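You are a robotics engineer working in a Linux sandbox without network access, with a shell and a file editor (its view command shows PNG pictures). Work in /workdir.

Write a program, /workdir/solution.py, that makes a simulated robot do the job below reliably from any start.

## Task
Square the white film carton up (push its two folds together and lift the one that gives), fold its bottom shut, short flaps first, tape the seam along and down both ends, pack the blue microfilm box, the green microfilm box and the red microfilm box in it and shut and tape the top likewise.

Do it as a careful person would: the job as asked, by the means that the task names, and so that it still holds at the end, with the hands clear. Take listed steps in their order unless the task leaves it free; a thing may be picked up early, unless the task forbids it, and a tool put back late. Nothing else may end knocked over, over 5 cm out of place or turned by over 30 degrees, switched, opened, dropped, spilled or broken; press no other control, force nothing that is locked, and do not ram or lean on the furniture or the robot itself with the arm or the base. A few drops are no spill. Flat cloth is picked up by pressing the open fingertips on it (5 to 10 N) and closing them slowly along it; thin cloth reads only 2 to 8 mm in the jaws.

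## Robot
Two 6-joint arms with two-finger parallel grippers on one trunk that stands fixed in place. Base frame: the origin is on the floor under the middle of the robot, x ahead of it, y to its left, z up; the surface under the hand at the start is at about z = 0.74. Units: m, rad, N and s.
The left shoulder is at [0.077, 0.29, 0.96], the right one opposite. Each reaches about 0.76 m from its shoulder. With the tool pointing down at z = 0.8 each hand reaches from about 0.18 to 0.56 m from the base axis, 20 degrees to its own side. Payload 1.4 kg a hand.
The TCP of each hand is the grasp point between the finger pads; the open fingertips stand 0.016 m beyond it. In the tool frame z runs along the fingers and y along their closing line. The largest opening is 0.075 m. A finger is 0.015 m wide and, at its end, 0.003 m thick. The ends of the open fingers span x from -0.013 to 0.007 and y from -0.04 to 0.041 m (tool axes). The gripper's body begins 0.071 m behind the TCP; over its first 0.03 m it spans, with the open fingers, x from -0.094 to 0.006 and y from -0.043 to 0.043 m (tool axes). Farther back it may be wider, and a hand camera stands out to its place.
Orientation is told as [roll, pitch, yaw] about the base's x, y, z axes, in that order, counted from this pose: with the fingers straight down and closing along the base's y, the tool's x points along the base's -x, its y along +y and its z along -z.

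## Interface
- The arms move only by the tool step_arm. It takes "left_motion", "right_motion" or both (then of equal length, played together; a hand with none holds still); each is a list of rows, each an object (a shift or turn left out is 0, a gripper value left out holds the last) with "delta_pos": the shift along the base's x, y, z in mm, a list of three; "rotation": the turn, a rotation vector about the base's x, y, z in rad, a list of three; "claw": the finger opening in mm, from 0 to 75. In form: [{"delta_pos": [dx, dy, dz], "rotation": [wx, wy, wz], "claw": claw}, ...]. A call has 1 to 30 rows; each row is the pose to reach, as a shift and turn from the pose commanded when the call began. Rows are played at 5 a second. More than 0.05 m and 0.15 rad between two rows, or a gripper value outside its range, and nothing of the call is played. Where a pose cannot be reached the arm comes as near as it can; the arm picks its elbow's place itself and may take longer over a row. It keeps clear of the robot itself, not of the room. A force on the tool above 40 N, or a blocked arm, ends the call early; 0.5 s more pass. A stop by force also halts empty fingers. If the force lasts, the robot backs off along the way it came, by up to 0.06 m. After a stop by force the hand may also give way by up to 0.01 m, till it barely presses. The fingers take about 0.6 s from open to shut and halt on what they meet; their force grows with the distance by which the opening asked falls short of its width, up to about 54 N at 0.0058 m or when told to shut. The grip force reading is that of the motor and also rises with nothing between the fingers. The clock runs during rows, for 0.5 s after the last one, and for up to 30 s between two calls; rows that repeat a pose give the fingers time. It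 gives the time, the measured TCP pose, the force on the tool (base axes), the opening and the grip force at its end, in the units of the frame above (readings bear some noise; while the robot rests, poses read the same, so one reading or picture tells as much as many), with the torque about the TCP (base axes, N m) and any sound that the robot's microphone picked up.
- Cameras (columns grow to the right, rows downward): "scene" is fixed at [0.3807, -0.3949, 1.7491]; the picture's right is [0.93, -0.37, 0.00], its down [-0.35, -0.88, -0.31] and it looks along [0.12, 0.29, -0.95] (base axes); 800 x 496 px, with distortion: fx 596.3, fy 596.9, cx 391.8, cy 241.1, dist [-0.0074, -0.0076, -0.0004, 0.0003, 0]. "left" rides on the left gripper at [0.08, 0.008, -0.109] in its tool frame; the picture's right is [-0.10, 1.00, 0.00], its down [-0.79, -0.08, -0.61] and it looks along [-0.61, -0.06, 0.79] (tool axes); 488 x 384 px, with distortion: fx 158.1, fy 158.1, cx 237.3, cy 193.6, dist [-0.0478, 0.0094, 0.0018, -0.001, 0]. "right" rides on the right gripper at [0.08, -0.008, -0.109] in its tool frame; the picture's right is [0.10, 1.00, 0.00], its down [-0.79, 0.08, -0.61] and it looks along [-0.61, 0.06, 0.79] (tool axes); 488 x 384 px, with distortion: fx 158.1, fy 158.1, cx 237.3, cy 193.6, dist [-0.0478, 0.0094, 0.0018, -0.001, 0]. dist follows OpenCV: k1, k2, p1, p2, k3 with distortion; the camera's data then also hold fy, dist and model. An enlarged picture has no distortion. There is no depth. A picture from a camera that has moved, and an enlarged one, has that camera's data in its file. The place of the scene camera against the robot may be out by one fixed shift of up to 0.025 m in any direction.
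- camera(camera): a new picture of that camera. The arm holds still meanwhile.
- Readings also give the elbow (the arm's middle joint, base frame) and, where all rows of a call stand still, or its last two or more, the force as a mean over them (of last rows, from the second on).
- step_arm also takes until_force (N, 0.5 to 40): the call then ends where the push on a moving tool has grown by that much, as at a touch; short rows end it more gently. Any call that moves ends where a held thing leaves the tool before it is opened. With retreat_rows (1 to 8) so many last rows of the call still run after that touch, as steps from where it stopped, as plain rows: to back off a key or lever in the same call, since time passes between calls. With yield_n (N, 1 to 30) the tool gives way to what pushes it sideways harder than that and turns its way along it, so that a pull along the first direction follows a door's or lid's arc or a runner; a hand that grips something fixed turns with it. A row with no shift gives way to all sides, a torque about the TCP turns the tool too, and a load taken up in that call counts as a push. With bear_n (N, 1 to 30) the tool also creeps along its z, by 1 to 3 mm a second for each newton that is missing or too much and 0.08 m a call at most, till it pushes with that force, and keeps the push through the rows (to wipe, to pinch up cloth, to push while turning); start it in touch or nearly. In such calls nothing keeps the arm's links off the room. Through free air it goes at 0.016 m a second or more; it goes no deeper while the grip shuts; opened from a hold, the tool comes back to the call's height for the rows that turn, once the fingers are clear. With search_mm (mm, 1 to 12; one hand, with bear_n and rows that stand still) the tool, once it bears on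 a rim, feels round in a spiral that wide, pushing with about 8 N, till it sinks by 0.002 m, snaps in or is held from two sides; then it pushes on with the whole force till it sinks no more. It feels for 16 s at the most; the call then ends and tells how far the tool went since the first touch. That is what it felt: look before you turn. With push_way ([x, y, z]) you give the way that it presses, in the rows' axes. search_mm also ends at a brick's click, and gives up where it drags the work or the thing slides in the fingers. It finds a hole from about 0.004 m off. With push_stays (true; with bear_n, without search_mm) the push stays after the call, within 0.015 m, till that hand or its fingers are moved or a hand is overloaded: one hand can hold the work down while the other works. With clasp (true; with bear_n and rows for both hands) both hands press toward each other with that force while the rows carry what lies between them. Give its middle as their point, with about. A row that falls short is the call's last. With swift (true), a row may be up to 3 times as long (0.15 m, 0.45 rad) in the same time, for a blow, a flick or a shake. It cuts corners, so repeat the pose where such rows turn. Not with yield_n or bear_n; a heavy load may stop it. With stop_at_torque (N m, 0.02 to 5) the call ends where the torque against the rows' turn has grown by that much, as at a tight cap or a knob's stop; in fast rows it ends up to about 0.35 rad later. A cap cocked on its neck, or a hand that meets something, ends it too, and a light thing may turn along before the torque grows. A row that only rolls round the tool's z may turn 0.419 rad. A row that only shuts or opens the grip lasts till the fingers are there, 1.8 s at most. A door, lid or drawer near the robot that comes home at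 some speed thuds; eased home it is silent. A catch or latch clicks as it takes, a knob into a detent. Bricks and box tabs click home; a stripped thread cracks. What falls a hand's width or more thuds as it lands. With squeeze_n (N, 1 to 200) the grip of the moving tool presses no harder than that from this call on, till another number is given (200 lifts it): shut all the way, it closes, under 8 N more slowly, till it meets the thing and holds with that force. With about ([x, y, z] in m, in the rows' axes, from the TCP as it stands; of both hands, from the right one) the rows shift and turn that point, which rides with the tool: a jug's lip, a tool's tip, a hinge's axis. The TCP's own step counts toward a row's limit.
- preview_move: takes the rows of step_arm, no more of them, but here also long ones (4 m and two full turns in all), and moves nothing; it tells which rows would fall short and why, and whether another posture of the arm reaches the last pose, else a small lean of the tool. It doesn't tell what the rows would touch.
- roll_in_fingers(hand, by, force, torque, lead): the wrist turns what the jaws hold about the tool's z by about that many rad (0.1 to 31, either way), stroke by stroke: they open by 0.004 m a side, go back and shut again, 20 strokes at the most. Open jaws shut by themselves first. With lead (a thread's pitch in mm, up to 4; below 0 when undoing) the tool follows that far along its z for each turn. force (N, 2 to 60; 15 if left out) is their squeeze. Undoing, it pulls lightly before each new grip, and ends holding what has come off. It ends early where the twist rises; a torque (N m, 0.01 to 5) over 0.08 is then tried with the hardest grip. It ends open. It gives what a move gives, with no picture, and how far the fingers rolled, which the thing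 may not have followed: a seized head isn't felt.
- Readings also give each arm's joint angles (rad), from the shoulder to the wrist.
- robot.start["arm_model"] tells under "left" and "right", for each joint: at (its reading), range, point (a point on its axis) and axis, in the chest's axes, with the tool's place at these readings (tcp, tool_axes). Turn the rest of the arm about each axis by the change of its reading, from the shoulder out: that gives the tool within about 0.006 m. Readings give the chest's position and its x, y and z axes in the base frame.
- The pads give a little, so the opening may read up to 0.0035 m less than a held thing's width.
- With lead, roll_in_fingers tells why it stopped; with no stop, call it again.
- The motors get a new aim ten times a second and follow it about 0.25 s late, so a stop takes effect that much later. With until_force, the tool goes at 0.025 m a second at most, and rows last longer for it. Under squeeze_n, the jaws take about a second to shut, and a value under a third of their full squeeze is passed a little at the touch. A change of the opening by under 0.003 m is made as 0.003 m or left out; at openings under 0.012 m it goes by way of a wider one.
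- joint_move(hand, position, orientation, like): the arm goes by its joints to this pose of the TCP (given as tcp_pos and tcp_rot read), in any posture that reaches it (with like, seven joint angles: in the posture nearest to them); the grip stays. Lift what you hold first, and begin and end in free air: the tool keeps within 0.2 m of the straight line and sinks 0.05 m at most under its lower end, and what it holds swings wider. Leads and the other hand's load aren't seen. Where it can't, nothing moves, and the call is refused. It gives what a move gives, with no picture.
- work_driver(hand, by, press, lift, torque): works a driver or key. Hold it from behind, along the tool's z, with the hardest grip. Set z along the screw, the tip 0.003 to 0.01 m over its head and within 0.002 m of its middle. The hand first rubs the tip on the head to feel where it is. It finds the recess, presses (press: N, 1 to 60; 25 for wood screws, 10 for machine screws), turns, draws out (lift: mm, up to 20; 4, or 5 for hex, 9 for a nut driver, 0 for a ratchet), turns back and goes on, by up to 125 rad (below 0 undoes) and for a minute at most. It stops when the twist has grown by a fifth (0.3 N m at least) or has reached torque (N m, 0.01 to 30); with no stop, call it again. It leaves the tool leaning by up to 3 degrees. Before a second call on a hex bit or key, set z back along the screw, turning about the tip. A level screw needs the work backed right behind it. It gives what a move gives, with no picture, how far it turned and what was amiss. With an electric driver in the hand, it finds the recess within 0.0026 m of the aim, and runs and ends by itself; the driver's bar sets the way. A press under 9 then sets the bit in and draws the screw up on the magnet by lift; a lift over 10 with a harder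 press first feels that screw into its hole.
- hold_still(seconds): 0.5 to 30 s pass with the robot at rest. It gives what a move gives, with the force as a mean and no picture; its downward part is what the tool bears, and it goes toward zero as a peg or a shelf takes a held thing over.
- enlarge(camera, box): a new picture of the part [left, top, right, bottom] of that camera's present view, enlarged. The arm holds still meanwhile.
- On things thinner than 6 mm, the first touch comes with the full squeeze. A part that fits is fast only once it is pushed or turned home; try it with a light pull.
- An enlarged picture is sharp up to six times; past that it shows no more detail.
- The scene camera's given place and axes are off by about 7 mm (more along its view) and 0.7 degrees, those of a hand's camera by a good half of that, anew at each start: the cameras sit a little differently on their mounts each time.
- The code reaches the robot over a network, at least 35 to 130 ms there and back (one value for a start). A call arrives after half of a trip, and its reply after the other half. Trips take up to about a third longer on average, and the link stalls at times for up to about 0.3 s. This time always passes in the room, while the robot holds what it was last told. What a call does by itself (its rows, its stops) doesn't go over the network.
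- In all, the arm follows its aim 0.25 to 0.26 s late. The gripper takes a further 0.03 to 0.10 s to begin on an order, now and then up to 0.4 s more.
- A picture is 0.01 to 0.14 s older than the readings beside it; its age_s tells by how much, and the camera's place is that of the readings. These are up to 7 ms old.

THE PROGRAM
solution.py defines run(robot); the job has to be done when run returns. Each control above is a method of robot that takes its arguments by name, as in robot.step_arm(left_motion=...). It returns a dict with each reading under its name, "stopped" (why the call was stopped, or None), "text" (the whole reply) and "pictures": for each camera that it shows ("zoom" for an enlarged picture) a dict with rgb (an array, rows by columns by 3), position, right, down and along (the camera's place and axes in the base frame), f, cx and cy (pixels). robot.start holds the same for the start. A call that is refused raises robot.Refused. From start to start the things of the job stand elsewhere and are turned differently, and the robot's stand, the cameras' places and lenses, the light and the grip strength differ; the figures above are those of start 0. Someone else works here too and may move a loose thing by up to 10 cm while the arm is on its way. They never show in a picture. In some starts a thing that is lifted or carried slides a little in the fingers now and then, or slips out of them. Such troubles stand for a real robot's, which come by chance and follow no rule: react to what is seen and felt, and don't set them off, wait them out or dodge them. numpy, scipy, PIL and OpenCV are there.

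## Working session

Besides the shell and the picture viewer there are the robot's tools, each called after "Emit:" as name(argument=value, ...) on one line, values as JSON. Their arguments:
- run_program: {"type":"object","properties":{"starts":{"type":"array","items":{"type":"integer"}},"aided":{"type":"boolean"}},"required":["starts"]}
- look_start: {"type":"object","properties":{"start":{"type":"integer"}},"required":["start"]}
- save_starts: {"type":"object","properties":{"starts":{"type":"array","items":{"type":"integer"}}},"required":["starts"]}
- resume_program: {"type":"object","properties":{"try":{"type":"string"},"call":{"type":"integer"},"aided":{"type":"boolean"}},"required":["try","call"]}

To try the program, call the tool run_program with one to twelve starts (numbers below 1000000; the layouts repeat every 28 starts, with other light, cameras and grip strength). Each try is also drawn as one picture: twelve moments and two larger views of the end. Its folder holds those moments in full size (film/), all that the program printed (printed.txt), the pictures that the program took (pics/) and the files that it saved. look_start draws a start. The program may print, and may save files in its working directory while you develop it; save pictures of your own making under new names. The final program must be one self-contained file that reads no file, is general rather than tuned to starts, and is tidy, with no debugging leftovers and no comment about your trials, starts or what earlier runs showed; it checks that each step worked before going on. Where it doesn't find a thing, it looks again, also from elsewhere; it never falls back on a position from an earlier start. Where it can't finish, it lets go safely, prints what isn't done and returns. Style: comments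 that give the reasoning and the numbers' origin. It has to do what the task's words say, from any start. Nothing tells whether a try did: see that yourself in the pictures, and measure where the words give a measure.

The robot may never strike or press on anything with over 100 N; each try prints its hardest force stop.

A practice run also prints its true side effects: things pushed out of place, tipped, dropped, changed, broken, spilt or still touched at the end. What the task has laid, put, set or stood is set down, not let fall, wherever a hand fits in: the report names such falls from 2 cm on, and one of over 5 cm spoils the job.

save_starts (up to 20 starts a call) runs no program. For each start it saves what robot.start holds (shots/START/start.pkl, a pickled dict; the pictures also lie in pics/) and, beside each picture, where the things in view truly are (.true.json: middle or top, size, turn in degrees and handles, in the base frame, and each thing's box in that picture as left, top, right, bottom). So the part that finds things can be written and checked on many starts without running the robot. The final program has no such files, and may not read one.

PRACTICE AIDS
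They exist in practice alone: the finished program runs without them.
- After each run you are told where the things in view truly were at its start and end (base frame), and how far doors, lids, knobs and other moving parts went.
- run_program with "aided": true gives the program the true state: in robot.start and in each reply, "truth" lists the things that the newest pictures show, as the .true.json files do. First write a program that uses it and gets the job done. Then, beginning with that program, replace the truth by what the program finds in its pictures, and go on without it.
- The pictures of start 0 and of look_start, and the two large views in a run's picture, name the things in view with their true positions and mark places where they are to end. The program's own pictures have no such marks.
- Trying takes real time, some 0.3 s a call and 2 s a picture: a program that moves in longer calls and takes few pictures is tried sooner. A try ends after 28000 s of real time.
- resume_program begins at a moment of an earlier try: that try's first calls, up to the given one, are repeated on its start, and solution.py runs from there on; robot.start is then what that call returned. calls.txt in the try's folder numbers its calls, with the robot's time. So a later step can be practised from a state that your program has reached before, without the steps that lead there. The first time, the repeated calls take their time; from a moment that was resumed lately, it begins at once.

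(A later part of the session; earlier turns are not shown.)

```bash
cd /workdir && cat p/60_job.py
```

```text
# ---------------------------------------------------------------- the job

BENCH_Y = -0.16         # the carton is taped here, where the right hand can lead the gun round both ends
PACK_Y = 0.09           # and packed here, where the left hand reaches straight down into all of it
SLOTS = (-0.062, 0, 0.062)     # along the carton: room for a finger between boxes, and for the gripper at the ends
CARTON_WEIGHT = 1.2
ROLLER_FORCE = 6        # N; the tape takes from about 3 N on
CLEAR_Y = 0.27          # while it is squared, the carton leans out to y = 0.245


class Job(Carrier):
    def __init__(self, robot):
        super().__init__(robot)
        self.gun_home = None
        self.packed = []

    def lying_place(self):
        """Straight ahead, where both hands can turn the carton over. Lying, it is 0.286 m long; that fits
        between the table's edge and the leaflet."""
        return flat_pose(max(0.445, self.front + 0.16), 0, 0, TABLE)

    def standing_place(self):
        """A turn of 3 degrees keeps both arms away from their joints' stops while folding and taping."""
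        return flat_pose(max(0.43, self.front + 0.1), BENCH_Y, rad(3), TABLE)

    def packing_place(self):
        return flat_pose(max(0.39, self.front + 0.1), PACK_Y, 0, TABLE)

    def gun_places(self):
        """Out of the right arm's way, and turned so that it can be taken for taping."""
        room = self.room(["gun", "table", "stand"])
        places = [flat_pose(max(0.36, self.front + 0.06), y, rad(yaw), TABLE + GUN_HALF[2])
                  for y in (-0.66, -0.64, -0.62) for yaw in (35, 50)]
        return [T for T in places if self.free_at("gun", T, room, 0.015)]

    def survey(self):
        self.calibrate()
        view = self.view()
        self.read_table(view)
        seen = {colour: spot(view, colour) for colour in COLOURS}
        self.loose = {colour: T for colour, T in seen.items() if T is not None}
        self.find_carton()
        for name in KINDS:
            if name not in self.loose:
                self.find(name)

    def park_gun(self):
        def remember():
            if self.gun_home is None:
                self.gun_home = self.held["right"][2]

        self.shift("gun", GUN_GRIPS, self.gun_places(), remember)

    def park_boxes(self):
        """Stand the boxes where they leave room for the work, and can be taken from straight above."""
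        carton = Carton(self.packing_place(), True, lower=SHUT)

        def parked(colour, T):
            later = Room({**{name: box for name, box in self.obstacles().items()
                             if not name.startswith((colour, "carton"))}, **carton.plates()})
            corners = block(T, BOX)
            return (corners[:, 1].min() > CLEAR_Y and corners[:, 1].max() < self.left_edge + 0.01
                    and any(self.fits(colour, T, grip, later) for grip in PACKING_GRIPS))

        for _ in range(6):
            waiting = [c for c in COLOURS if c not in self.packed and not parked(c, self.loose[c])]
            if not waiting:
                return
            plans = []
            for colour in waiting:
                room = self.room([colour, "table", "stand"])
                places = [flat_pose(x, y, rad(yaw), TABLE + BOX[2]) for y in (0.35, 0.33, 0.4, 0.45)
                          for x in np.arange(max(self.front + 0.04, 0.3), 0.58, 0.02) for yaw in (90, 270)]
                places = [T for T in places if self.free_at(colour, T, room, 0.034) and parked(colour, T)]
                for rank, least in enumerate((0.012, 0.003)):
                    plan = self.plan_shift(colour, self.loose[colour], BOX_GRIPS, places, self.room([colour]), least)
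                    if plan:
                        plans.append((rank, -self.loose[colour][1, 3], colour, places))
                        break
            if not plans:
                raise Failed("no grip reaches the %s box" % waiting[0])
            self.shift(min(plans)[2], BOX_GRIPS, min(plans)[3])
        raise Failed("the boxes are still in the way")

    def drag(self):
        """Slide the flat carton to the bench under a fingertip of each hand."""
        goal = self.lying_place()
        for _ in range(4):
            self.look()
            start = self.carton.place
            shift, turn = apart(start, goal)
            if shift < 0.022 and turn < rad(6):
                return

            def tips(place, height, force=0.0):
                poses = []
                for hand, y in zip(HANDS, (0.07, -0.2)):
                    point = app(place, [-0.03, y, height])
                    out = (point - self.arm[hand].point[0]) * [1, 1, 0]
                    lean = np.interp(np.linalg.norm(out), [0.4, 0.56], [0, rad(22)])
                    R = axes(unit(out) * math.sin(lean) - EZ * math.cos(lean), -out)
                    poses.append(self.pushing(hand, tip_pose(point, R), -force * EZ))
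                return poses

            for hand, T in zip(HANDS, tips(start, 0.05)):
                self.travel(hand, T, 0.0)
            self.check_carton()
            self.go(*tips(start, 0.012), step=0.01)
            self.go(*tips(start, 0.004, 5), step=0.004, rest=2)
            ends = {h: goal @ inv(start) @ self.at(h) for h in HANDS}
            way = [tips(between(start, goal, f), 0.004, 5) for f in np.linspace(0.1, 1, 10)]
            self.go(*map(list, zip(*way)), step=0.012, rest=2)
            self.catch_up(ends)
            self.carton.place = goal
            self.go(*[raised(self.at(h), 0.04) for h in HANDS], step=0.01)
        raise Failed("the flat carton does not follow the fingers")

    def look(self, *shapes):
        self.check_boxes(self.find_carton(*shapes))

    def square(self):
        """The left fingertip holds the lower layer by the ledge where its long flap sticks out, 4 mm
        beyond the short flap above. The right one pushes the right fold toward the left one and, as it
        gives, lifts it along its arc. A crease only keeps 90 degrees after a bend to 135 held for 25 s."""
        place = self.carton.place

        def left(x, z):
            return place @ tip_pose([x, 0, z], leaning(1, 0, 29))

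        def right(point, angle=0):
            tilt = np.interp(angle, [0, 50, 90, 170], [0.25, 0.6, 0.7, 0.4])
            return place @ tip_pose(point, rot(EX, tilt) @ rot(EY, -0.4) @ DOWN, (0, 0.003, 0.016))

        def arc(angle, r=0.155):
            way = rot(EX, -rad(angle))
            return right([0, -LONG, 0.003] + way @ [0, -r, -np.interp(angle, [0, 20], [-low, 0.004])], angle)

        self.travel("left", left(-0.11, 0.04), 0.0)
        self.travel("right", right([0, -0.303, 0.04]), 0.0)
        self.check_carton()
        # The fingertips are not quite where they are read, so both feel for their level first.
        self.go(left(-0.11, 0.022), right([0, -0.303, 0.014]), step=0.01)
        self.go(left(-0.11, 0), right([0, -0.303, -0.008]), step=0.004, rest=1)
        top = app(self.at("left"), TIP)[2] - TABLE
        low = app(self.at("right"), (0, 0.003, 0.016))[2] - TABLE
        log("    levels", top - 0.0112, low)  #D
        self.move("left", [left(-0.11, top + 0.01), left(-0.165, top + 0.01), left(-0.165, top - 0.004)], step=0.01)
        self.move("left", left(-0.134, top - 0.004), step=0.004)
        self.go(left(-0.132, top - 0.02), right([0, -0.303, low + 0.002]), step=0.004)
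        self.move("right", [arc(angle) for angle in (*range(0, 20, 2), *range(20, 136, 5))], step=0.01)
        self.wait(25)
        self.move("right", [arc(angle) for angle in range(130, 74, -5)] + [arc(65, 0.2)])
        self.move("left", [left(-0.15, top + 0.03), left(-0.19, top + 0.06)], step=0.015)
        self.carton.square = 90.0
        self.look(*[replace(self.carton, square=angle) for angle in (90, 80, 100, 65, 45, 25, FLAT)])
        if abs(self.carton.square - 90) > 10:
            raise Failed("the carton has not stayed square")

    def stand(self, goal):
        """Take the carton by its two open short flaps, raise it if it lies, and stand it at goal."""
        start = self.carton.middle()
        after = replace(self.carton, place=goal, standing=True, square=90.0)
        weight = CARTON_WEIGHT + sum(KINDS[colour].weight for colour in self.packed)

        def grips(middle, pitch, load=weight):
            return [self.pushing(h, middle @ flap_grip(SIDE[h], pitch), load / 2 * EZ, (0, 0, 0)) for h in HANDS]

        def carry(middles, pitch):
            self.go(*map(list, zip(*[grips(middle, pitch) for middle in middles])), step=0.012, turn=0.05, rest=1)

        def tilted(angle, lift=0.008):
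            """The middle of the carton on its way up from lying, with its lowest edge lift above the table."""
            a = rad(angle)
            height = (after.middle()[2, 3] - TABLE) * math.sin(a) + (WIDE + CARD) * math.cos(a)
            place = between(self.carton.place, flat_pose(goal[0, 3], 0, 0, TABLE), angle / 90)
            return place @ pose(EZ * (height + lift), rot(EY, a - np.pi / 2))

        # Lying, the long flaps leave the hands just one angle; standing, the arms only reach with a lean.
        pitch = 43 if self.carton.standing else -19
        for hand, T in zip(HANDS, grips(start, pitch, 0)):
            self.travel(hand, backed(T, 0.055), 0.045, margin=0.015)
        self.check_carton()
        self.go(*grips(start, pitch, 0), step=0.012)
        self.grip_flaps(*HANDS)
        if not self.carton.standing:
            # The wrists can't follow a quarter turn, so halfway up each takes a new grip while the other holds.
            carry([raised(start, 0.008)] + [tilted(angle) for angle in range(5, 51, 5)] + [tilted(50, 0)], pitch)
            pitch = 43
            for hand, T in zip(HANDS, grips(tilted(50, 0), pitch)):
                self.jaws(hand, 0.018)
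                self.move(hand, T, turn=0.08, rest=1)
                self.grip_flaps(hand)
            carry([tilted(angle) for angle in range(50, 91, 5)], pitch)
        else:
            carry([raised(start, 0.008)], pitch)
        carry([raised(after.middle(), 0.008)], pitch)
        self.go(*grips(after.middle(), pitch, 0), step=0.005, rest=1)
        self.go(claw=dict.fromkeys(HANDS, 0.03), rest=3)
        self.go(*[backed(self.aim[h], 0.055) for h in HANDS], step=0.02)
        self.carton = after
        self.look()

    def grip_flaps(self, *hands):
        self.go(claw=dict.fromkeys(hands, 0.0), rest=2, squeeze_n=30)
        self.wait(0.5)
        log("    flap", *[self.width(h) for h in hands])  #D
        if not all(0.0012 < self.width(h) < 0.006 for h in hands):
            raise Failed("a flap is not between the fingers")

    def push_over(self):
        """Push the taped carton to the middle of the table, with two spread fingertips on its right end."""
        def tips(place, gap):
            return place @ tip_pose([0, -LONG - CARD - gap, 0.15], leaning(-1, 40, 20))

        start = self.carton.place
        goal = flat_pose(self.standing_place()[0, 3], 0, 0, TABLE)
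        self.travel("right", tips(start, 0.035), JAWS_OPEN, margin=0.018)
        self.check_carton()
        self.move("right", [tips(start, 0.004), tips(goal, 0.002)], step=0.008, rest=1)
        self.move("right", tips(goal, 0.035), step=0.015)
        self.carton.place = goal
        self.look()

    def lay_down(self):
        """Lay the carton on its far side, so that its open flaps face the robot. With those under it there
        is nothing to grip, so it is clasped between two fingertips on its end walls. They are set off its
        centre of mass, so that it swings most of the way round when lifted; lowering it about its far
        edge does the rest."""
        carton, goal = self.carton, self.lying_place()
        pivot = np.array([-0.068, 0, 0.15])
        span = 2 * (LONG + CARD)

        def tips(axle, turn, press=0.0, lift=0.0, back=0.0):
            # The wrists have only just the range for this slant, and less of it farther apart.
            return [self.pushing(h, axle @ pose(SIDE[h] * (span / 2 + back) * EY) @ clasp(SIDE[h], 77 - 150 * back, turn),
                                 lift * EZ - SIDE[h] * press * axle[:3, 1]) for h in HANDS]

        def carry(axles, turn, step):
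            self.go(*map(list, zip(*[tips(axle, turn, 10, CARTON_WEIGHT / 2) for axle in axles])), step=step, rest=2)

        axle = carton.place @ pose(pivot)
        for hand, T in zip(HANDS, tips(axle, -30, back=0.026)):
            self.travel(hand, T, 0.0, margin=0.015)
        self.check_carton()
        self.go(*tips(axle, -30), step=0.008)
        # The fingertips are not quite where they are read, so the carton itself tells their distance.
        for _ in range(2):
            self.go(*tips(axle, -30, 10), step=0.005, rest=2)
            left, right = (app(inv(axle) @ self.at(h), (0.005, 0, 0.016)) for h in HANDS)
            span = left[1] - right[1]
            log("    span", span, left, right, self.reply["left_ft_force"], self.reply["right_ft_force"])  #D
            if abs(span - 2 * (LONG + CARD)) > 0.022:
                raise Failed("the fingertips have not met the carton's end walls")
        arm = pivot - (WIDE + CARD) * EX
        arc = [goal @ pose(rot(EY, rad(angle)) @ arm - (WALL + FLAP) * EX) for angle in np.linspace(66, 90, 5)]
        height = np.linalg.norm(arm) + 0.016
        carry([pose(app(carton.place, [pivot[0] + 0.05, 0, height]), goal[:3, :3])], 10, 0.008)
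        carry([moved(arc[0], [-0.01, 0, TABLE + height - arc[0][2, 3]])], 10, 0.012)
        self.wait(1)
        self.view()  #D
        carry(arc, 10, 0.008)
        self.go(*tips(arc[-1], 10, back=0.004), step=0.006)
        self.go(*tips(arc[-1], 0, back=0.026), step=0.012)
        self.carton = Carton(goal, upper=carton.lower, lower=carton.upper)
        self.look(self.carton, replace(carton, place=goal))
        if self.carton.standing:
            raise Failed("the carton has not turned over")

    def crease(self, most):
        """Fold both short flaps in at once, so that the pushes cancel. Held down for a while, they spring
        back only halfway."""
        top = self.carton.top()

        def tips(*angles):
            return [[top @ creaser(SIDE[h], angle) for angle in angles] for h in HANDS]

        for hand, (T,) in zip(HANDS, tips(-25)):
            self.travel(hand, T, 0.0, margin=0.018)
        self.check_carton()
        self.go(*tips(*np.linspace(-15, most, 13)))
        self.wait(12)
        self.go(*tips(*np.linspace(most, 45, 7)))
        self.go(*[raised(T, 0.05) for T, in tips(40)])
        self.carton.upper = (0, 52, 0, 52)

    def close(self):
        """Shut the upper flaps, the short ones first. The left hand stays on them till they are taped."""
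        self.crease(108 if self.carton.lower == OPEN else 100)        # with boxes inside they go no deeper
        self.look()
        top = self.carton.top()
        self.travel("left", top @ backed(long_grip(1, 0), 0.06), 0.03, margin=0.018)
        self.travel("right", top @ presser(0.08), 0.0, margin=0.015)
        self.check_carton()
        self.move("right", top @ presser(-0.004), step=0.01, rest=1)
        self.move("left", top @ long_grip(1, 0), step=0.01)
        self.grip_flaps("left")
        # From about 40 degrees on, the far flap itself keeps the short ones down.
        self.move("left", [top @ long_grip(1, angle) for angle in range(5, 46, 5)])
        self.move("right", top @ presser(0.09), step=0.02)
        self.move("left", [top @ long_grip(1, angle) for angle in range(50, 71, 5)])
        self.carton.upper = (0, 90, 68, 90)
        self.travel("right", top @ anchor(68, 0.025), margin=0.012)
        self.move("right", self.pushing("right", top @ anchor(68), -3 * EZ), step=0.008)
        self.jaws("left", 0.014)
        self.move("left", raised(top @ backed(long_grip(1, 68), 0.06), 0.004), step=0.012)
        self.move("right", [self.pushing("right", top @ anchor(angle), -force * EZ)
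                            for angle, force in ((75, 6), (82, 8), (90, 14))], step=0.006, rest=2)
        self.carton.upper = (0, 90, 90, 90)
        log("    anchor", app(inv(top) @ self.at("right"), TIP))  #D
        # A fingertip can't fold a fresh long flap: it would shove the carton round instead.
        self.travel("left", top @ backed(long_grip(-1, 0), 0.06), 0.03, margin=0.012)
        self.move("left", top @ long_grip(-1, 0), step=0.01)
        self.grip_flaps("left")
        self.move("left", [top @ long_grip(-1, angle) for angle in range(5, 76, 5)])
        self.wait(6)
        self.view()  #D
        self.move("left", [top @ long_grip(-1, angle) for angle in range(70, 44, -5)])
        self.jaws("left", 0.016)
        self.move("left", top @ backed(long_grip(-1, 45), 0.06), step=0.012)
        self.carton.upper = (42, 90, 90, 90)
        self.view()  #D
        self.travel("left", raised(top @ holder(25), 0.03), STRADDLE, margin=0.012)
        self.move("left", top @ holder(25), step=0.012)
        # It takes 5 N to fold the flap on at the fingertip.
        self.move("left", [self.pushing("left", top @ holder(angle), -top[:3, :3] @ on_flap(-EX, 0, angle, 0)[2] * force)
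                           for angle, force in [(36, 2), *((a, 4.5) for a in range(45, 91, 5)), (90, 12)]], step=0.008, rest=2)
        log("    holder", app(inv(top) @ self.at("left"), TIP))  #D
        self.bear("left", -15 * EZ)
        self.carton.upper = SHUT
        self.move("right", raised(top @ anchor(90), 0.05), step=0.01)
        self.bear("left", -15 * EZ)
        self.find_carton(hands=["right"])
        log("    holder", app(inv(self.carton.top()) @ self.at("left"), TIP))  #D

    def tape(self):
        """Lead the gun's roller up the right end wall, along the seam and down the left end wall. Its
        points are y, z and the gun's lean, in the frame of the carton's top."""
        self.take("gun", lambda T: TAPING_GRIP)
        _, grip, park = self.held["right"]
        top = self.carton.top()
        roller = app(inv(grip), ROLLER)
        # Where the roller is read, less where it truly is: the gun's weight tips it toward the robot.
        offset = np.array([0.007, 0, 0.004])

        def aim(point, out=EZ, lift=0.0, force=0.0):
            return self.pushing("right", top @ moved(gun_at(*point), offset + out * lift) @ grip,
                                -force * top[:3, :3] @ out, roller)

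        def lead(*aims):
            """Tells how often the tape was heard to come off the roll."""
            self.move("right", list(aims), step=0.005, turn=0.05, rest=1)
            log("      roller", (1e3 * app(inv(top) @ self.at("right"), roller)).round(), (1e3 * offset).round(), self.heard)  #D
            return self.heard.count("rip")

        def land(point, out):
            """Set the roller on the face with the normal `out`, and learn from the touch where that is."""
            rips = lead(aim(point, out, 0.012), aim(point, out), aim(point, out, 0, ROLLER_FORCE))
            offset[:] += out * np.dot(out, app(inv(top) @ self.at("right"), roller) - offset - (0, *point[:2]))
            return rips + lead(aim(point, out, 0, ROLLER_FORCE))

        def lay(points, out, first=1):
            """Roll on from point to point. The tape only takes within about 13 mm of the seam, so where
            none is heard to run, the stretch is done again farther and farther to either side."""
            for k in range(first, len(points)):
                rips = land(points[0], out) if k == 1 else 0
                rips += lead(aim(points[k], out, 0, ROLLER_FORCE))
                for shift in (0.012, -0.024, 0.034, -0.044, None):
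                    if rips:
                        break
                    if shift is None:
                        raise Failed("the tape does not stick")
                    lead(aim(points[k], out), aim(points[k], out, 0.012))
                    offset[0] += shift
                    back = points[max(k - 2, 0):k + 1]
                    lead(*[aim(point, out, 0.012) for point in back[::-1]])
                    rips = land(back[0], out) + lead(*[aim(point, out, 0, ROLLER_FORCE) for point in back[1:]])

        wall, lid = LONG + CARD + ROLLER_R, CARD + ROLLER_R
        seam = [(-0.112, lid, 15), (-0.07, lid, 15), (-0.03, lid, 15), (0.01, lid, 15), (0.05, lid, 15),
                (0.08, lid, 25), (0.112, lid, 80)]
        self.travel("right", top @ gun_at(-wall - 0.04, -0.055, -25) @ grip, margin=0.02, step=0.03)
        self.check_carton()
        lay([(-wall, -0.055, -25), (-wall, -0.003, -25)], -EY)
        # The flaps' cut edges would catch the roller, so it keeps off the corners.
        lead(aim((-wall, 0.008, -20), -EY, 0, 2), aim((-wall, lid + 0.006, -10)), aim((-0.112, lid + 0.012, 10)))
        offset[1] = 0
        lay(seam[:2], EZ)
        # The tape now holds the flaps, and the left hand gets out of the way.
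        self.bear("left")
        self.move("left", raised(self.aim["left"], 0.04), step=0.01)
        self.withdraw("left", 0.0)
        lay(seam, EZ, 2)
        lead(aim((0.112, lid, 88), EZ, 0, ROLLER_FORCE))
        # The carton would slide away from the roller on its end wall, so the left hand comes back on the lid.
        self.travel("left", top @ steadier(0.025), margin=0.015)
        self.move("left", [top @ steadier(), self.pushing("left", top @ steadier(), -10 * EZ)], step=0.006, rest=1)
        self.bear("left", -14 * EZ)
        self.view()  #D
        lead(aim((0.112, lid + 0.008, 88)), aim((wall + 0.01, lid + 0.004, 90)))
        lay([(wall, -0.008, 95), (wall, -0.055, 95)], EY)
        self.view()  #D
        # Tipped back, the gun brings its blade to the tape, which parts as the gun is drawn away.
        lead(aim((wall, -0.055, 80), EY, 0, 4), aim((wall + 0.004, -0.055, 68), EY, 0, 4), aim((wall + 0.035, -0.055, 70)))
        lead(aim((wall + 0.065, -0.045, 72)))
        self.view()  #D
        self.bear("left")
        self.move("left", top @ steadier(0.025), step=0.01)
        self.withdraw("left")
        self.set_down("right", park)
        self.look()

    def pack(self):
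        """Stand the boxes side by side across the carton. High up the arm only reaches with a leaning
        hand, and only the carton's left end; so each box goes in there and straightens on the way down."""
        for colour, y in zip(COLOURS, SLOTS):
            if colour in self.packed:
                continue

            def choose(T):
                room = self.room([colour])
                return max(PACKING_GRIPS, key=lambda grip: self.fits(colour, T, grip, room))

            def over(y, height):
                T = self.carton.place @ flat_pose(-0.016, y, np.pi * (grip[0, 0] > 0), 2 * CARD + BOX[2]) @ grip
                lean = np.interp(height, [0.02, 0.22], [0, rad(28)])
                return pose(T[:3, 3] + EZ * height, rot(self.carton.place[:3, 1], -lean) @ T[:3, :3])

            self.take(colour, choose)
            grip = self.held["left"][1]
            self.travel("left", over(SLOTS[-1], 0.225), margin=0.016, step=0.03)
            self.check_carton()
            self.check_grip("left")
            way = [over(SLOTS[-1], height) for height in np.linspace(0.205, 0.025, 10)] + [over(y, 0.02)]
            self.move("left", [self.pushing("left", T) for T in way], step=0.012)
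            self.move("left", self.pushing("left", over(y, -0.002)), step=0.006, rest=2)
            log("    in", app(inv(over(y, 0)), self.at("left")[:3, 3]), self.reply["left_ft_force"])  #D
            self.release("left")
            self.jaws("left", 0.052)
            self.packed.append(colour)
            self.move("left", [over(y, 0.045), over(SLOTS[-1], 0.06), over(SLOTS[-1], 0.15)], step=0.02)
            self.robot.camera(camera="left")  #D

    def return_gun(self):
        self.shift("gun", GUN_GRIPS, [self.gun_home])
        for hand in HANDS:
            self.withdraw(hand)
        self.view()  #D

    def steps(self):
        return [("finding the things", self.survey),
                ("moving the tape gun aside", self.park_gun),
                ("moving the boxes aside", self.park_boxes),
                ("pulling the flat carton into reach", self.drag),
                ("squaring the carton", self.square),
                ("standing it bottom up", lambda: self.stand(self.standing_place())),
                ("folding the bottom shut", self.close),
                ("taping the bottom", self.tape),
                ("pushing it to the middle", self.push_over),
                ("laying it on its side", self.lay_down),
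                ("standing it upright", lambda: self.stand(self.packing_place())),
                ("packing the boxes", self.pack),
                ("carrying it back", lambda: self.stand(self.standing_place())),
                ("folding the top shut", self.close),
                ("taping the top", self.tape),
                ("putting the tape gun back", self.return_gun)]
```

```bash
cd /workdir && cat p/35_view.py p/40_eyes.py
```

```text
# ---------------------------------------------------------------- pictures

CORNERS = np.array([(x, y, z) for x in (-1, 1) for y in (-1, 1) for z in (-1, 1)], float)


def block(T, half):
    return app(T, CORNERS * half)


def drum(middle, radius, half):
    return np.array([middle + radius * rot(EZ, a)[:, 0] + z * EZ
                     for a in np.arange(20) * np.pi / 10 for z in (-half, half)])


def placed(parts):
    return lambda T: [app(T, part) for part in parts]


def grown(mask, pixels):
    """A mask made larger by so many pixels, or smaller if below zero."""
    disc = cv2.getStructuringElement(cv2.MORPH_ELLIPSE, (2 * abs(pixels) + 1,) * 2)
    return (cv2.dilate if pixels > 0 else cv2.erode)(mask.astype(np.uint8), disc) > 0


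def patches(mask, least):
    """The pixels of each connected patch of at least that many, the largest first."""
    _, labels, stats, _ = cv2.connectedComponentsWithStats(mask.astype(np.uint8))
    area = stats[1:, cv2.CC_STAT_AREA]
    return [np.argwhere(labels == i + 1)[:, ::-1] for i in np.argsort(-area) if area[i] >= least]


class View:
    """A picture freed of its distortion and sorted into colours.

    Colours are told by two log ratios, blue to red and green to both, which shade does not change. They
    are counted from the table's, which takes out the camera's cast. On that scale card and labels lie at
    (-0.45, 0), the boxes at (0.6, 0), (-0.2, 0.5) and (-1.6, -0.5), and tape at (-1.65, 0.1); the limits
    below lie about halfway between."""

    def __init__(self, picture, fix, bare):
        """bare(view) gives pixels that should mostly show the bare table."""
        self.K = np.array([[picture["f"], 0, picture["cx"]], [0, picture.get("fy", picture["f"]), picture["cy"]],
                           [0, 0, 1]])
        self.T = fix @ pose(picture["position"], axes(picture["along"], picture["right"]))
        rgb = cv2.undistort(picture["rgb"], self.K, np.array(picture.get("dist", np.zeros(5)), float))
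        rgb = cv2.GaussianBlur(rgb.astype(np.float32), (0, 0), 0.7)
        self.light = rgb.max(2)
        self.shape = self.light.shape
        self.x, self.y, _ = self.on_level(np.dstack(np.indices(self.shape)[::-1]), TABLE).transpose(2, 0, 1)
        red, green, blue = np.log(rgb + 6).transpose(2, 0, 1)
        values = np.dstack([blue - red, green - (red + blue) / 2, self.light])
        sample = values[bare(self) & (self.light > 50)]
        if len(sample) < 300:
            raise Failed("the table is not in view")
        sample = sample[np.abs(sample[:, 0] - np.percentile(sample[:, 0], 75)) < 0.2]      # the bluer part
        u, v, light = (values - np.median(sample, 0) * [1, 1, 0]).transpose(2, 0, 1)
        light /= np.median(sample[:, 2])
        lit, plain = light > 0.22, np.abs(v) < 0.14
        self.blueness = u
        self.colour = {"table": lit & plain & (u > -0.23) & (u < 0.3),
                       "white": (light > 0.42) & plain & (u < -0.23) & (u > -0.9),
                       "blue": lit & plain & (u > 0.36),
                       "green": lit & (v > 0.24) & (u > -0.8),
                       "red": lit & (v < -0.22) & (u < -0.7),
                       "orange": lit & (v > -0.2) & (u < -1.0)}
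        # The floor is as pale as card and the furniture as brown as tape, so only the table's outline counts.
        near = (self.x > 0.1) & (self.x < 1.2) & (np.abs(self.y) < 1.1)
        found = patches(grown(self.colour["table"] & near, -2), 100)
        if not found:
            raise Failed("the table is not in view")
        self.outline = cv2.convexHull(np.vstack([p for p in found if len(p) > len(found[0]) / 30]))[:, 0]
        self.open = self.fill(self.outline)

    def fill(self, pixels):
        return cv2.fillConvexPoly(np.zeros(self.shape, np.uint8), cv2.convexHull(pixels), 1) > 0

    def px(self, points):
        c = (np.asarray(points, float) - self.T[:3, 3]) @ self.T[:3, :3]
        return c[..., :2] / np.maximum(c[..., 2:], 0.01) * self.K[[0, 1], [0, 1]] + self.K[:2, 2]

    def on_level(self, pixels, z):
        """Where the rays through these pixels come down to the height z."""
        flat = (np.asarray(pixels, float) - self.K[:2, 2]) / self.K[[0, 1], [0, 1]]
        rays = flat @ self.T[:3, :2].T + self.T[:3, 2]
        return self.T[:3, 3] + rays * (z - self.T[2, 3]) / np.minimum(rays[..., 2:], -1e-3)

    def cover(self, parts):
        """The pixels that these convex parts fill."""
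        mask = np.zeros(self.shape, np.uint8)
        for part in parts:
            corners = np.rint(16 * np.clip(self.px(part), -2000, 2000)).astype(np.int32)
            cv2.fillConvexPoly(mask, cv2.convexHull(corners), 1, shift=4)
        return mask.view(bool)

    def cover_balls(self, balls, extra):
        mask = np.zeros(self.shape, np.uint8)
        depth = (balls[:, :3] - self.T[:3, 3]) @ self.T[:3, 2]
        for (u, v), radius, d in zip(self.px(balls[:, :3]), balls[:, 3], depth):
            if d > 0.05:
                cv2.circle(mask, (int(u), int(v)), int((radius + extra) * self.K[0, 0] / d), 1, -1)
        return mask.view(bool)

    def votes(self, wanted, hidden=False, doubtful=False):
        """+1 where a pixel speaks for a thing of the wanted colours, -1 where the table shows, else 0."""
        plus = np.any([self.colour[name] for name in wanted], axis=0) & self.open & np.logical_not(doubtful)
        return (plus.astype(np.float32) - self.colour["table"]) * np.logical_not(hidden)

    def total(self, votes, parts):
        corners = [np.clip(self.px(part), -2000, 2000) for part in parts]
        every = np.vstack(corners)
        low = np.maximum(every.min(0), 0).astype(int)
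        high = np.maximum(every.max(0) + 2, 0).astype(int)
        votes = votes[low[1]:high[1], low[0]:high[0]]
        if not votes.size:
            return 0.0
        mask = np.zeros(votes.shape, np.uint8)
        for c in corners:
            cv2.fillConvexPoly(mask, cv2.convexHull(np.rint(16 * (c - low)).astype(np.int32)), 1, shift=4)
        return cv2.mean(votes, mask)[0] * cv2.countNonZero(mask)

    def area(self, part):
        return cv2.contourArea(cv2.convexHull(self.px(part).astype(np.float32))) + 1

    def match(self, votes, parts):
        """Shares of the parts' outline where the picture bears it out, and where it speaks against it."""
        inside = self.cover(parts)
        width = max(2, int(math.sqrt(inside.sum()) / 30))
        rim, ring = grown(inside, -width) & ~grown(inside, -2 * width), grown(inside, 2 * width) & ~grown(inside, width)
        if rim.sum() < 20 or ring.sum() < 20:
            return 0.0, 1.0
        return (min((votes[rim] > 0).mean(), (votes[ring] < 0).mean()),
                (votes[rim] < 0).mean() + (votes[ring] > 0).mean())


def climb(score, start, steps, rounds=5):
    """The best score near start and where it is, in steps that are halved from round to round. Each step
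    from start costs a few pixels' worth, so that what the picture can't tell stays as it was."""
    start, steps = np.array(start, float), np.array(steps, float)
    best, value = start, score(start)
    moves = [s * e for e in np.diag(steps) for s in (-1, 1)]
    moves += [a + b for a in moves[:2] for b in moves[2:4]]
    for halving in range(rounds):
        better = True
        while better:
            better = False
            for move in moves:
                trial = best + move / 2 ** halving
                result = score(trial) - 3 * np.linalg.norm((trial - start) / steps)
                if result > value:
                    best, value, better = trial, result, True
    return value, best


def xy_yaw(T):
    return np.array([T[0, 3], T[1, 3], yaw_of(T)])


def fit_pose(view, terms, guesses, rounds=5):
    """The pose on a level, starting from each of the guesses, at which the parts of all terms (pairs of
    votes and a function giving the parts for a pose) gather the most votes."""
    z = guesses[0][2, 3]

    def score(p):
        T = flat_pose(*p, z)
        return sum(view.total(votes, parts(T)) for votes, parts in terms)

    rough = max((climb(score, xy_yaw(T), (0.016, 0.016, 0.16), 2) for T in guesses), key=lambda r: r[0])[1]
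    return flat_pose(*climb(score, rough, (0.008, 0.008, 0.08), rounds)[1], z)


def find_tips(view, empty, T):
    """The pixel at which the shut fingertips of a tool, read to be at T, truly show; None if unsure.
    Fingers are what is no longer blue over the table, or far darker than any shadow over card."""
    wedge = app(T, [(x, s * half, z) for z, slant, half in ((0.016, -0.0035, 0.002), (0, -0.019, 0.004))
                    for x in (slant, 0.007) for s in (-1, 1)])
    tip = view.px(app(T, TIP))
    along = unit(tip - view.px(T[:3, 3]))
    mm = view.K[0, 0] / np.linalg.norm(app(T, TIP) - view.T[:3, 3]) / 1000

    def end(pixels):
        reach = pixels @ along
        middle = pixels[reach > reach.max() - 5 * mm].mean(0)
        return middle + along * (reach.max() - middle @ along)

    blue, card = grown(empty.colour["table"], -1), empty.colour["white"] & empty.open
    fingers = blue & (view.blueness < empty.blueness - 0.12) | card & (view.light < 0.62 * empty.light)
    # The camera may be out by 25 + 7 mm, and by 0.7 degrees at a metre.
    near = cv2.circle(np.zeros(view.shape, np.uint8), tip.astype(int), int(75 * mm), 1, -1) > 0
    found = patches(grown(grown(fingers & near, 1), -1), 150 * mm * mm)
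    if not found:
        return None
    point = end(found[0])
    ahead = cv2.circle(np.zeros(view.shape, np.uint8), point.astype(int), int(8 * mm), 1, -1) > 0
    if (near & (blue | card))[ahead].mean() < 0.9:
        return None
    return tip + point - end(np.argwhere(view.cover([wedge]))[:, ::-1]) + 0.5 * along


def camera_fix(view, points, pixels):
    """The shift and turn of a camera that best explains these sightings. The spreads are the maker's for
    the camera (15 mm, 0.7 degrees) and 3 mm for where the fingertips truly are."""
    eye = view.T[:3, 3]

    def fix(p):
        R = cv2.Rodrigues(p[3:])[0]
        return pose(eye + p[:3] - R @ eye, R)

    def misfit(p):
        scale = np.linalg.norm(points - eye, axis=1, keepdims=True) / view.K[0, 0]
        errors = (view.px(app(inv(fix(p)), points)) - pixels) * scale
        return np.r_[errors.ravel() / 0.003, p[:3] / 0.015, p[3:] / rad(0.5)]

    return fix(least_squares(misfit, np.zeros(6), x_scale=0.01, loss="soft_l1", f_scale=2.0).x)


# ---------------------------------------------------------------- finding things

LABEL = block(pose(EZ * BOX[2]), (0.042, 0.0135, 0))
GUN_PARTS = [drum(ROLL, ROLL_R, 0.024), block(*HANDLE)]
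LEAFLET = {"sheet": (pose([-0.02, 0, 0.1325], rot(EY, rad(30))), (0.002, 0.21, 0.153)),
           "foot": (pose([0, 0, 0.001]), (0.0965, 0.21, 0.001))}
WORK_AREA = np.array([(x, y, TABLE + 0.03) for x in np.linspace(0.25, 0.65, 5) for y in np.linspace(-0.5, 0.35, 8)])
LEAFLET_PARTS = [block(*plate) for plate in LEAFLET.values()]


def carton_parts(carton):
    return [block(*plate) for plate in carton.plates().values()]


def turned(x, y, z, count, period):
    return [flat_pose(x, y, period * k / count, z) for k in range(count)]


def spot_box(view, colour, level=TABLE):
    """The pose of the upright box of this colour, or None. It has a white label on its top and on each
    large face. Glare can take the colour out of the top, so the labels count most."""
    def labels(T):
        facing = np.sign(np.dot(view.T[:3, 3] - T[:3, 3], T[:3, 1]))
        return [app(T, LABEL), block(T @ pose([0, facing * BOX[1], 0.008]), (0.041, 0, 0.026))]

    own, white = view.colour[colour], view.colour["white"]
    _, numbers, stats, _ = cv2.connectedComponentsWithStats(white.astype(np.uint8), connectivity=4)
    best, found = 0.25, None
    for patch in patches(grown(grown(own, 4), -4), 40)[:3]:
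        spots = [view.on_level(patch.mean(0), level + height)[:2] for height in (BOX[2], 2 * BOX[2])]
        if not (0.1 < spots[0][0] < 0.9 and -0.3 < spots[0][1] < 0.8):      # farther right lies the red gun
            continue
        # A label is white amid the colour, or a small patch of white beside it; carton and floor are large.
        guesses = [T for spot in spots for T in turned(*spot, level + BOX[2], 6, np.pi)]
        hull, size = view.fill(patch), view.area(block(guesses[0], BOX))
        label = white & (hull | (stats[numbers, cv2.CC_STAT_AREA] < size) & grown(hull, int(size ** 0.5 / 2)))
        body = (1.5 * own - 0.5 * view.colour["table"] - 0.3 * white).astype(np.float32)
        T = fit_pose(view, [(body, placed([block(np.eye(4), BOX)])),
                            (np.where(label, 1.5, -1.0).astype(np.float32) - body, labels)], guesses, 4)
        top, whole = view.cover([app(T, LABEL)]), view.cover([block(T, BOX)])
        if top.sum() > 50 and grown(whole, 3)[patch[:, 1], patch[:, 0]].mean() > 0.7:
            quality = white[top].mean() - white[grown(top, 3) & ~grown(top, 1)].mean()
            quality *= min(1.0, own[whole].mean() / 0.15)
            if quality > best:
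                best, found = quality, T
    return found


def spot_gun(view):
    """The pose of the tape gun lying on its side, by its orange roll and red handle, or None."""
    votes = view.votes(["orange", "red"])
    best, found = 0.3, None
    for patch in patches(grown((votes > 0) & view.colour["orange"], 2), 300)[:3]:
        hub = view.on_level(cv2.convexHull(patch)[:, 0], TABLE + 0.04).mean(0)
        guesses = [T @ pose(-ROLL) for T in turned(*hub[:2], TABLE + GUN_HALF[2], 16, 2 * np.pi)]
        T = fit_pose(view, [(votes, placed(GUN_PARTS[:1])), (2 * votes, placed(GUN_PARTS[1:]))], guesses, 4)
        quality = min(view.total(votes, [part]) / view.area(part) for part in (app(T, p) for p in GUN_PARTS))
        if quality > best:
            best, found = quality, T
    return found


def spot(view, name, near=None):
    """The pose of a loose thing, or None. A box is the same turned round, so it is told as near to `near`."""
    if name == "gun":
        return spot_gun(view)
    T = spot_box(view, name)
    if T is not None and near is not None and np.dot(T[:3, 0], near[:3, 0]) < 0:
        return T @ flat_pose(0, 0, np.pi)
    return T


def sight_gaps(eye, points, balls):
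    """By how much the line of sight from each point to the eye passes the nearest ball."""
    way = (eye - points) / np.linalg.norm(eye - points, axis=1, keepdims=True)
    d = balls[None, :, :3] - points[:, None]
    along = np.maximum((d * way[:, None]).sum(2, keepdims=True), 0)
    return (np.linalg.norm(d - along * way[:, None], axis=2) - balls[:, 3]).min(1)


class Eyes(Hands):
    """Where the things are, and the looking that keeps this up to date."""

    def __init__(self, robot):
        super().__init__(robot)
        self.eye = np.array(robot.start["pictures"]["scene"]["position"])
        self.fix = np.eye(4)               # from the scene camera's given pose to its true one
        self.front = self.left_edge = 0.38     # till measured: what the table covers in any case
        self.carton = self.leaflet = None
        self.loose = {}                    # poses of the gun and of the boxes, by colour, while on the table

    def things(self):
        """Everything known to be on the table, as boxes."""
        things = {"%s %d" % (name, i): (T @ at, half) for name, T in self.loose.items()
                  for i, (at, half) in enumerate(KINDS[name].blocks)}
        if self.leaflet is not None:
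            things.update({"leaflet " + name: (self.leaflet @ T, half) for name, (T, half) in LEAFLET.items()})
        if self.carton is not None:
            things.update({"carton " + name: plate for name, plate in self.carton.plates().items()})
        return things

    def obstacles(self):
        fixed = {"table": (pose([0.7, 0, TABLE - 0.05]), (0.54, 1, 0.05)),
                 "stand": (pose([0, 0, TABLE - 0.05]), (0.2, 0.7, 0.05)),
                 "shoulders": (pose([0, 0, 0.8]), (0.145, 0.7, 0.045)),      # as far as the robot keeps clear of them
                 "trunk": (pose([-0.1, 0, 1.0]), (0.1, 0.1, 0.8))}
        if self.carton is None:            # nothing is located yet: keep above the boxes' height and near
            fixed["unknown"] = (pose([0.7, 0, TABLE]), (0.54, 1, 2 * BOX[2] + 0.005))
            fixed["beyond"] = (pose([0.85, 0, TABLE]), (0.25, 1, 0.3))
        return {**fixed, **self.things()}

    def arm_balls(self):
        return np.vstack([self.arm[h].balls(self.joints(h), self.shape(h)) for h in HANDS])

    def view(self, camera="scene"):
        picture = self.robot.camera(camera=camera)["pictures"][camera]
        return View(picture, self.fix if camera == "scene" else np.eye(4), self.bare)

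    def bare(self, view):
        on_table = (view.x > self.front + 0.02) & (view.x < 0.85) & (view.y < self.left_edge - 0.02) & (view.y > -0.7)
        return on_table & ~view.cover([block(*box) for box in self.things().values()])

    def carton_votes(self, view):
        """Votes for card, leaving out the arms and the other things. The arms' white covers are wider than
        the balls that stand for them, so white near an arm doesn't count."""
        others = view.cover([block(*box) for name, box in self.things().items() if not name.startswith("carton")])
        arms = self.arm_balls()
        return view.votes(["white", "orange"], grown(others, 3) | view.cover_balls(arms, 0.008), grown(others, 12)
                          | view.cover_balls(arms[arms[:, 3] >= 0.04], 0.04) | view.cover_balls(arms, 0.018))

    def step_aside(self, points=WORK_AREA, hands=HANDS):
        """Swing each of these arms to where it hides the fewest of the points from the scene camera."""
        for hand in hands:
            def hiding(q):
                return (sight_gaps(self.eye, points, self.arm[hand].balls(q, self.shape(hand))) < 0.025).mean()

            places = [pose(self.arm[hand].point[0] * [1, 1, 0], rot(EZ, SIDE[hand] * rad(heading)))
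                      @ pose([0.22, 0, 1.02], DOWN) for heading in (45, 70, 100)]
            shares = [hiding(self.arm[hand].ik(T)) for T in places]
            if hiding(self.joints(hand)) > min(shares) + 0.05:
                self.travel(hand, places[int(np.argmin(shares))])

    def calibrate(self):
        """Correct the scene camera's pose by showing it the fingertips over the places of the work."""
        self.step_aside()
        empty = self.view()
        plain = cv2.blur((empty.colour["table"] | empty.colour["white"] & empty.open).astype(np.float32), (51, 51))
        body = gripper_balls(0.0)
        points, pixels = [], []
        for hand, across in (("left", (0.28, 0.12, -0.04)), ("right", (-0.06, -0.2, -0.34))):
            for y in across:
                # Of the places about there, take one with a plain background, and turn the tips into view.
                places = np.array([(x, y + dy, 0.88) for x in (0.44, 0.4, 0.36) for dy in (0, -0.04, 0.04)])
                u, v = np.clip(empty.px(places), 0, np.array(empty.shape[::-1]) - 1).astype(int).T
                place = places[np.argmax(np.minimum(plain[v, u], 0.97))]
                poses = [tip_pose(place, axes(rot(EZ, rad(heading)) @ rot(EY, rad(45)) @ EX, EZ) @ rot(EZ, rad(roll)))
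                         for heading in range(-90, 91, 30) for roll in (0, -90, 90)]
                poses = [T for T in poses if self.clearance(hand, [T], body, self.room(), 0.1) > 0.015]
                if not poses:
                    continue
                self.travel(hand, max(poses, key=lambda T: sight_gaps(self.eye, place[None], self.arm[hand].balls(
                    self.arm[hand].ik(T), body[body[:, 2] < -0.05]))[0]), 0.0)
                self.wait(0.5)
                pixel = find_tips(self.view(), empty, self.at(hand))
                if pixel is not None:
                    points.append(app(self.at(hand), TIP))
                    pixels.append(pixel)
            self.step_aside(hands=[hand])
        if len(points) < 2:
            raise Failed("the scene camera does not show the fingertips")
        self.fix = camera_fix(empty, np.array(points), np.array(pixels))

    def read_table(self, view):
        """The table's edges, the flat carton and the leaflet: the near and the far one of two pale patches."""
        outline = view.on_level(view.outline, TABLE)
        self.front, self.left_edge = min(outline[:, 0].min(), 0.38), max(outline[:, 1].max(), 0.38)
        votes = self.carton_votes(view)
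        pale = [view.on_level(patch, TABLE)[:, :2] for patch in patches(grown(grown(votes > 0, 2), -7), 2500)]
        pale.sort(key=lambda patch: patch[:, 0].mean())
        if not pale:
            raise Failed("the carton is not in view")
        if len(pale) > 1:
            far = np.vstack(pale[1:])
            guesses = [flat_pose(far[:, 0].min() + 0.1, np.median(far[:, 1]) + dy, 0, TABLE) for dy in (-0.08, 0, 0.08)]
            near = view.cover([np.c_[pale[0], np.full(len(pale[0]), TABLE)]])
            self.leaflet = fit_pose(view, [(votes * ~grown(near, 10), placed(LEAFLET_PARTS))], guesses)
        # Flat, the carton reaches from its lower long wall to the right, so its middle lies WIDE to that side.
        middle, (width, height), angle = cv2.minAreaRect(pale[0].astype(np.float32))
        yaw = wrap(rad(angle + 90 * (width > height)), np.pi)
        self.carton = Carton(flat_pose(*middle, yaw, TABLE) @ pose(EY * WIDE), square=FLAT)

    def fit_carton(self, view, shapes, wide=False):
        """Of these cartons, the one that fits the picture best when shifted and turned on the table."""
        votes = self.carton_votes(view)
        fitted = []
        for carton in shapes:
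            parts = carton_parts(replace(carton, place=np.eye(4)))
            guesses = [carton.place @ flat_pose(0, 0, turn) for turn in ((0, -0.3, 0.3) if wide else (0,))]
            fitted.append(replace(carton, place=fit_pose(view, [(votes, placed(parts))], guesses)))
        best = max(fitted, key=lambda carton: view.total(votes, carton_parts(carton)))
        return best, view.match(votes, carton_parts(best))

    def find_carton(self, *shapes, hands=HANDS):
        """Take a clear look at the carton, which has its known shape or one of those given."""
        shapes = shapes or [self.carton]
        for points in (np.vstack(carton_parts(shapes[0])), WORK_AREA):
            self.step_aside(points, hands)
            view = self.view()
            carton, (borne_out, gainsaid) = self.fit_carton(view, shapes, True)
            log("    carton", xy_yaw(carton.place), carton.square, carton.standing, round(borne_out, 2), round(gainsaid, 2))  #D
            if borne_out > 0.3 and gainsaid < 0.25:
                self.carton = carton
                return view
        raise Failed("the carton is not seen as it should be")

    def check_carton(self):
        """With the hands about to touch it, make sure that nobody has moved the carton meanwhile."""
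        view = self.view()
        votes, fitted = self.carton_votes(view), self.fit_carton(view, [self.carton])[0]
        gain = view.total(votes, carton_parts(fitted)) - view.total(votes, carton_parts(self.carton))
        shift, turn = apart(fitted.place, self.carton.place)
        log("    check", round(shift, 3), round(turn, 3), round(gain))  #D
        if (shift > 0.012 or turn > rad(4)) and gain > 200:      # pixels; a tenth of the outline, 6 px wide
            raise Failed("the carton has moved")

    def find(self, name):
        """Look for a loose thing: a box with the scene camera first, then from above with a hand's. The
        gun lies where the scene picture ends."""
        hand = KINDS[name].hand
        self.loose.pop(name, None)
        for place in KINDS[name].lookouts:
            if place is None:
                self.step_aside()
            else:
                R = rot(EZ, SIDE[hand] * rad(20)) @ rot(EY, -rad(15)) @ axes(-EZ, -SIDE[hand] * EY)
                self.travel(hand, pose(place, R), JAWS_OPEN)
            T = spot(self.view(hand if place else "scene"), name)
            if T is not None:
                self.loose[name] = T
                return
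        raise Failed("the %s is not to be seen" % KINDS[name].title)

    def check_boxes(self, view):
        """Follow boxes that have been moved: those where the table now shows in their place."""
        for colour in COLOURS:
            if colour in self.loose:
                inside = grown(view.cover([block(self.loose[colour], BOX)]), -3)
                if (view.colour["table"] & inside).sum() > 0.3 * inside.sum():
                    self.find(colour)
```

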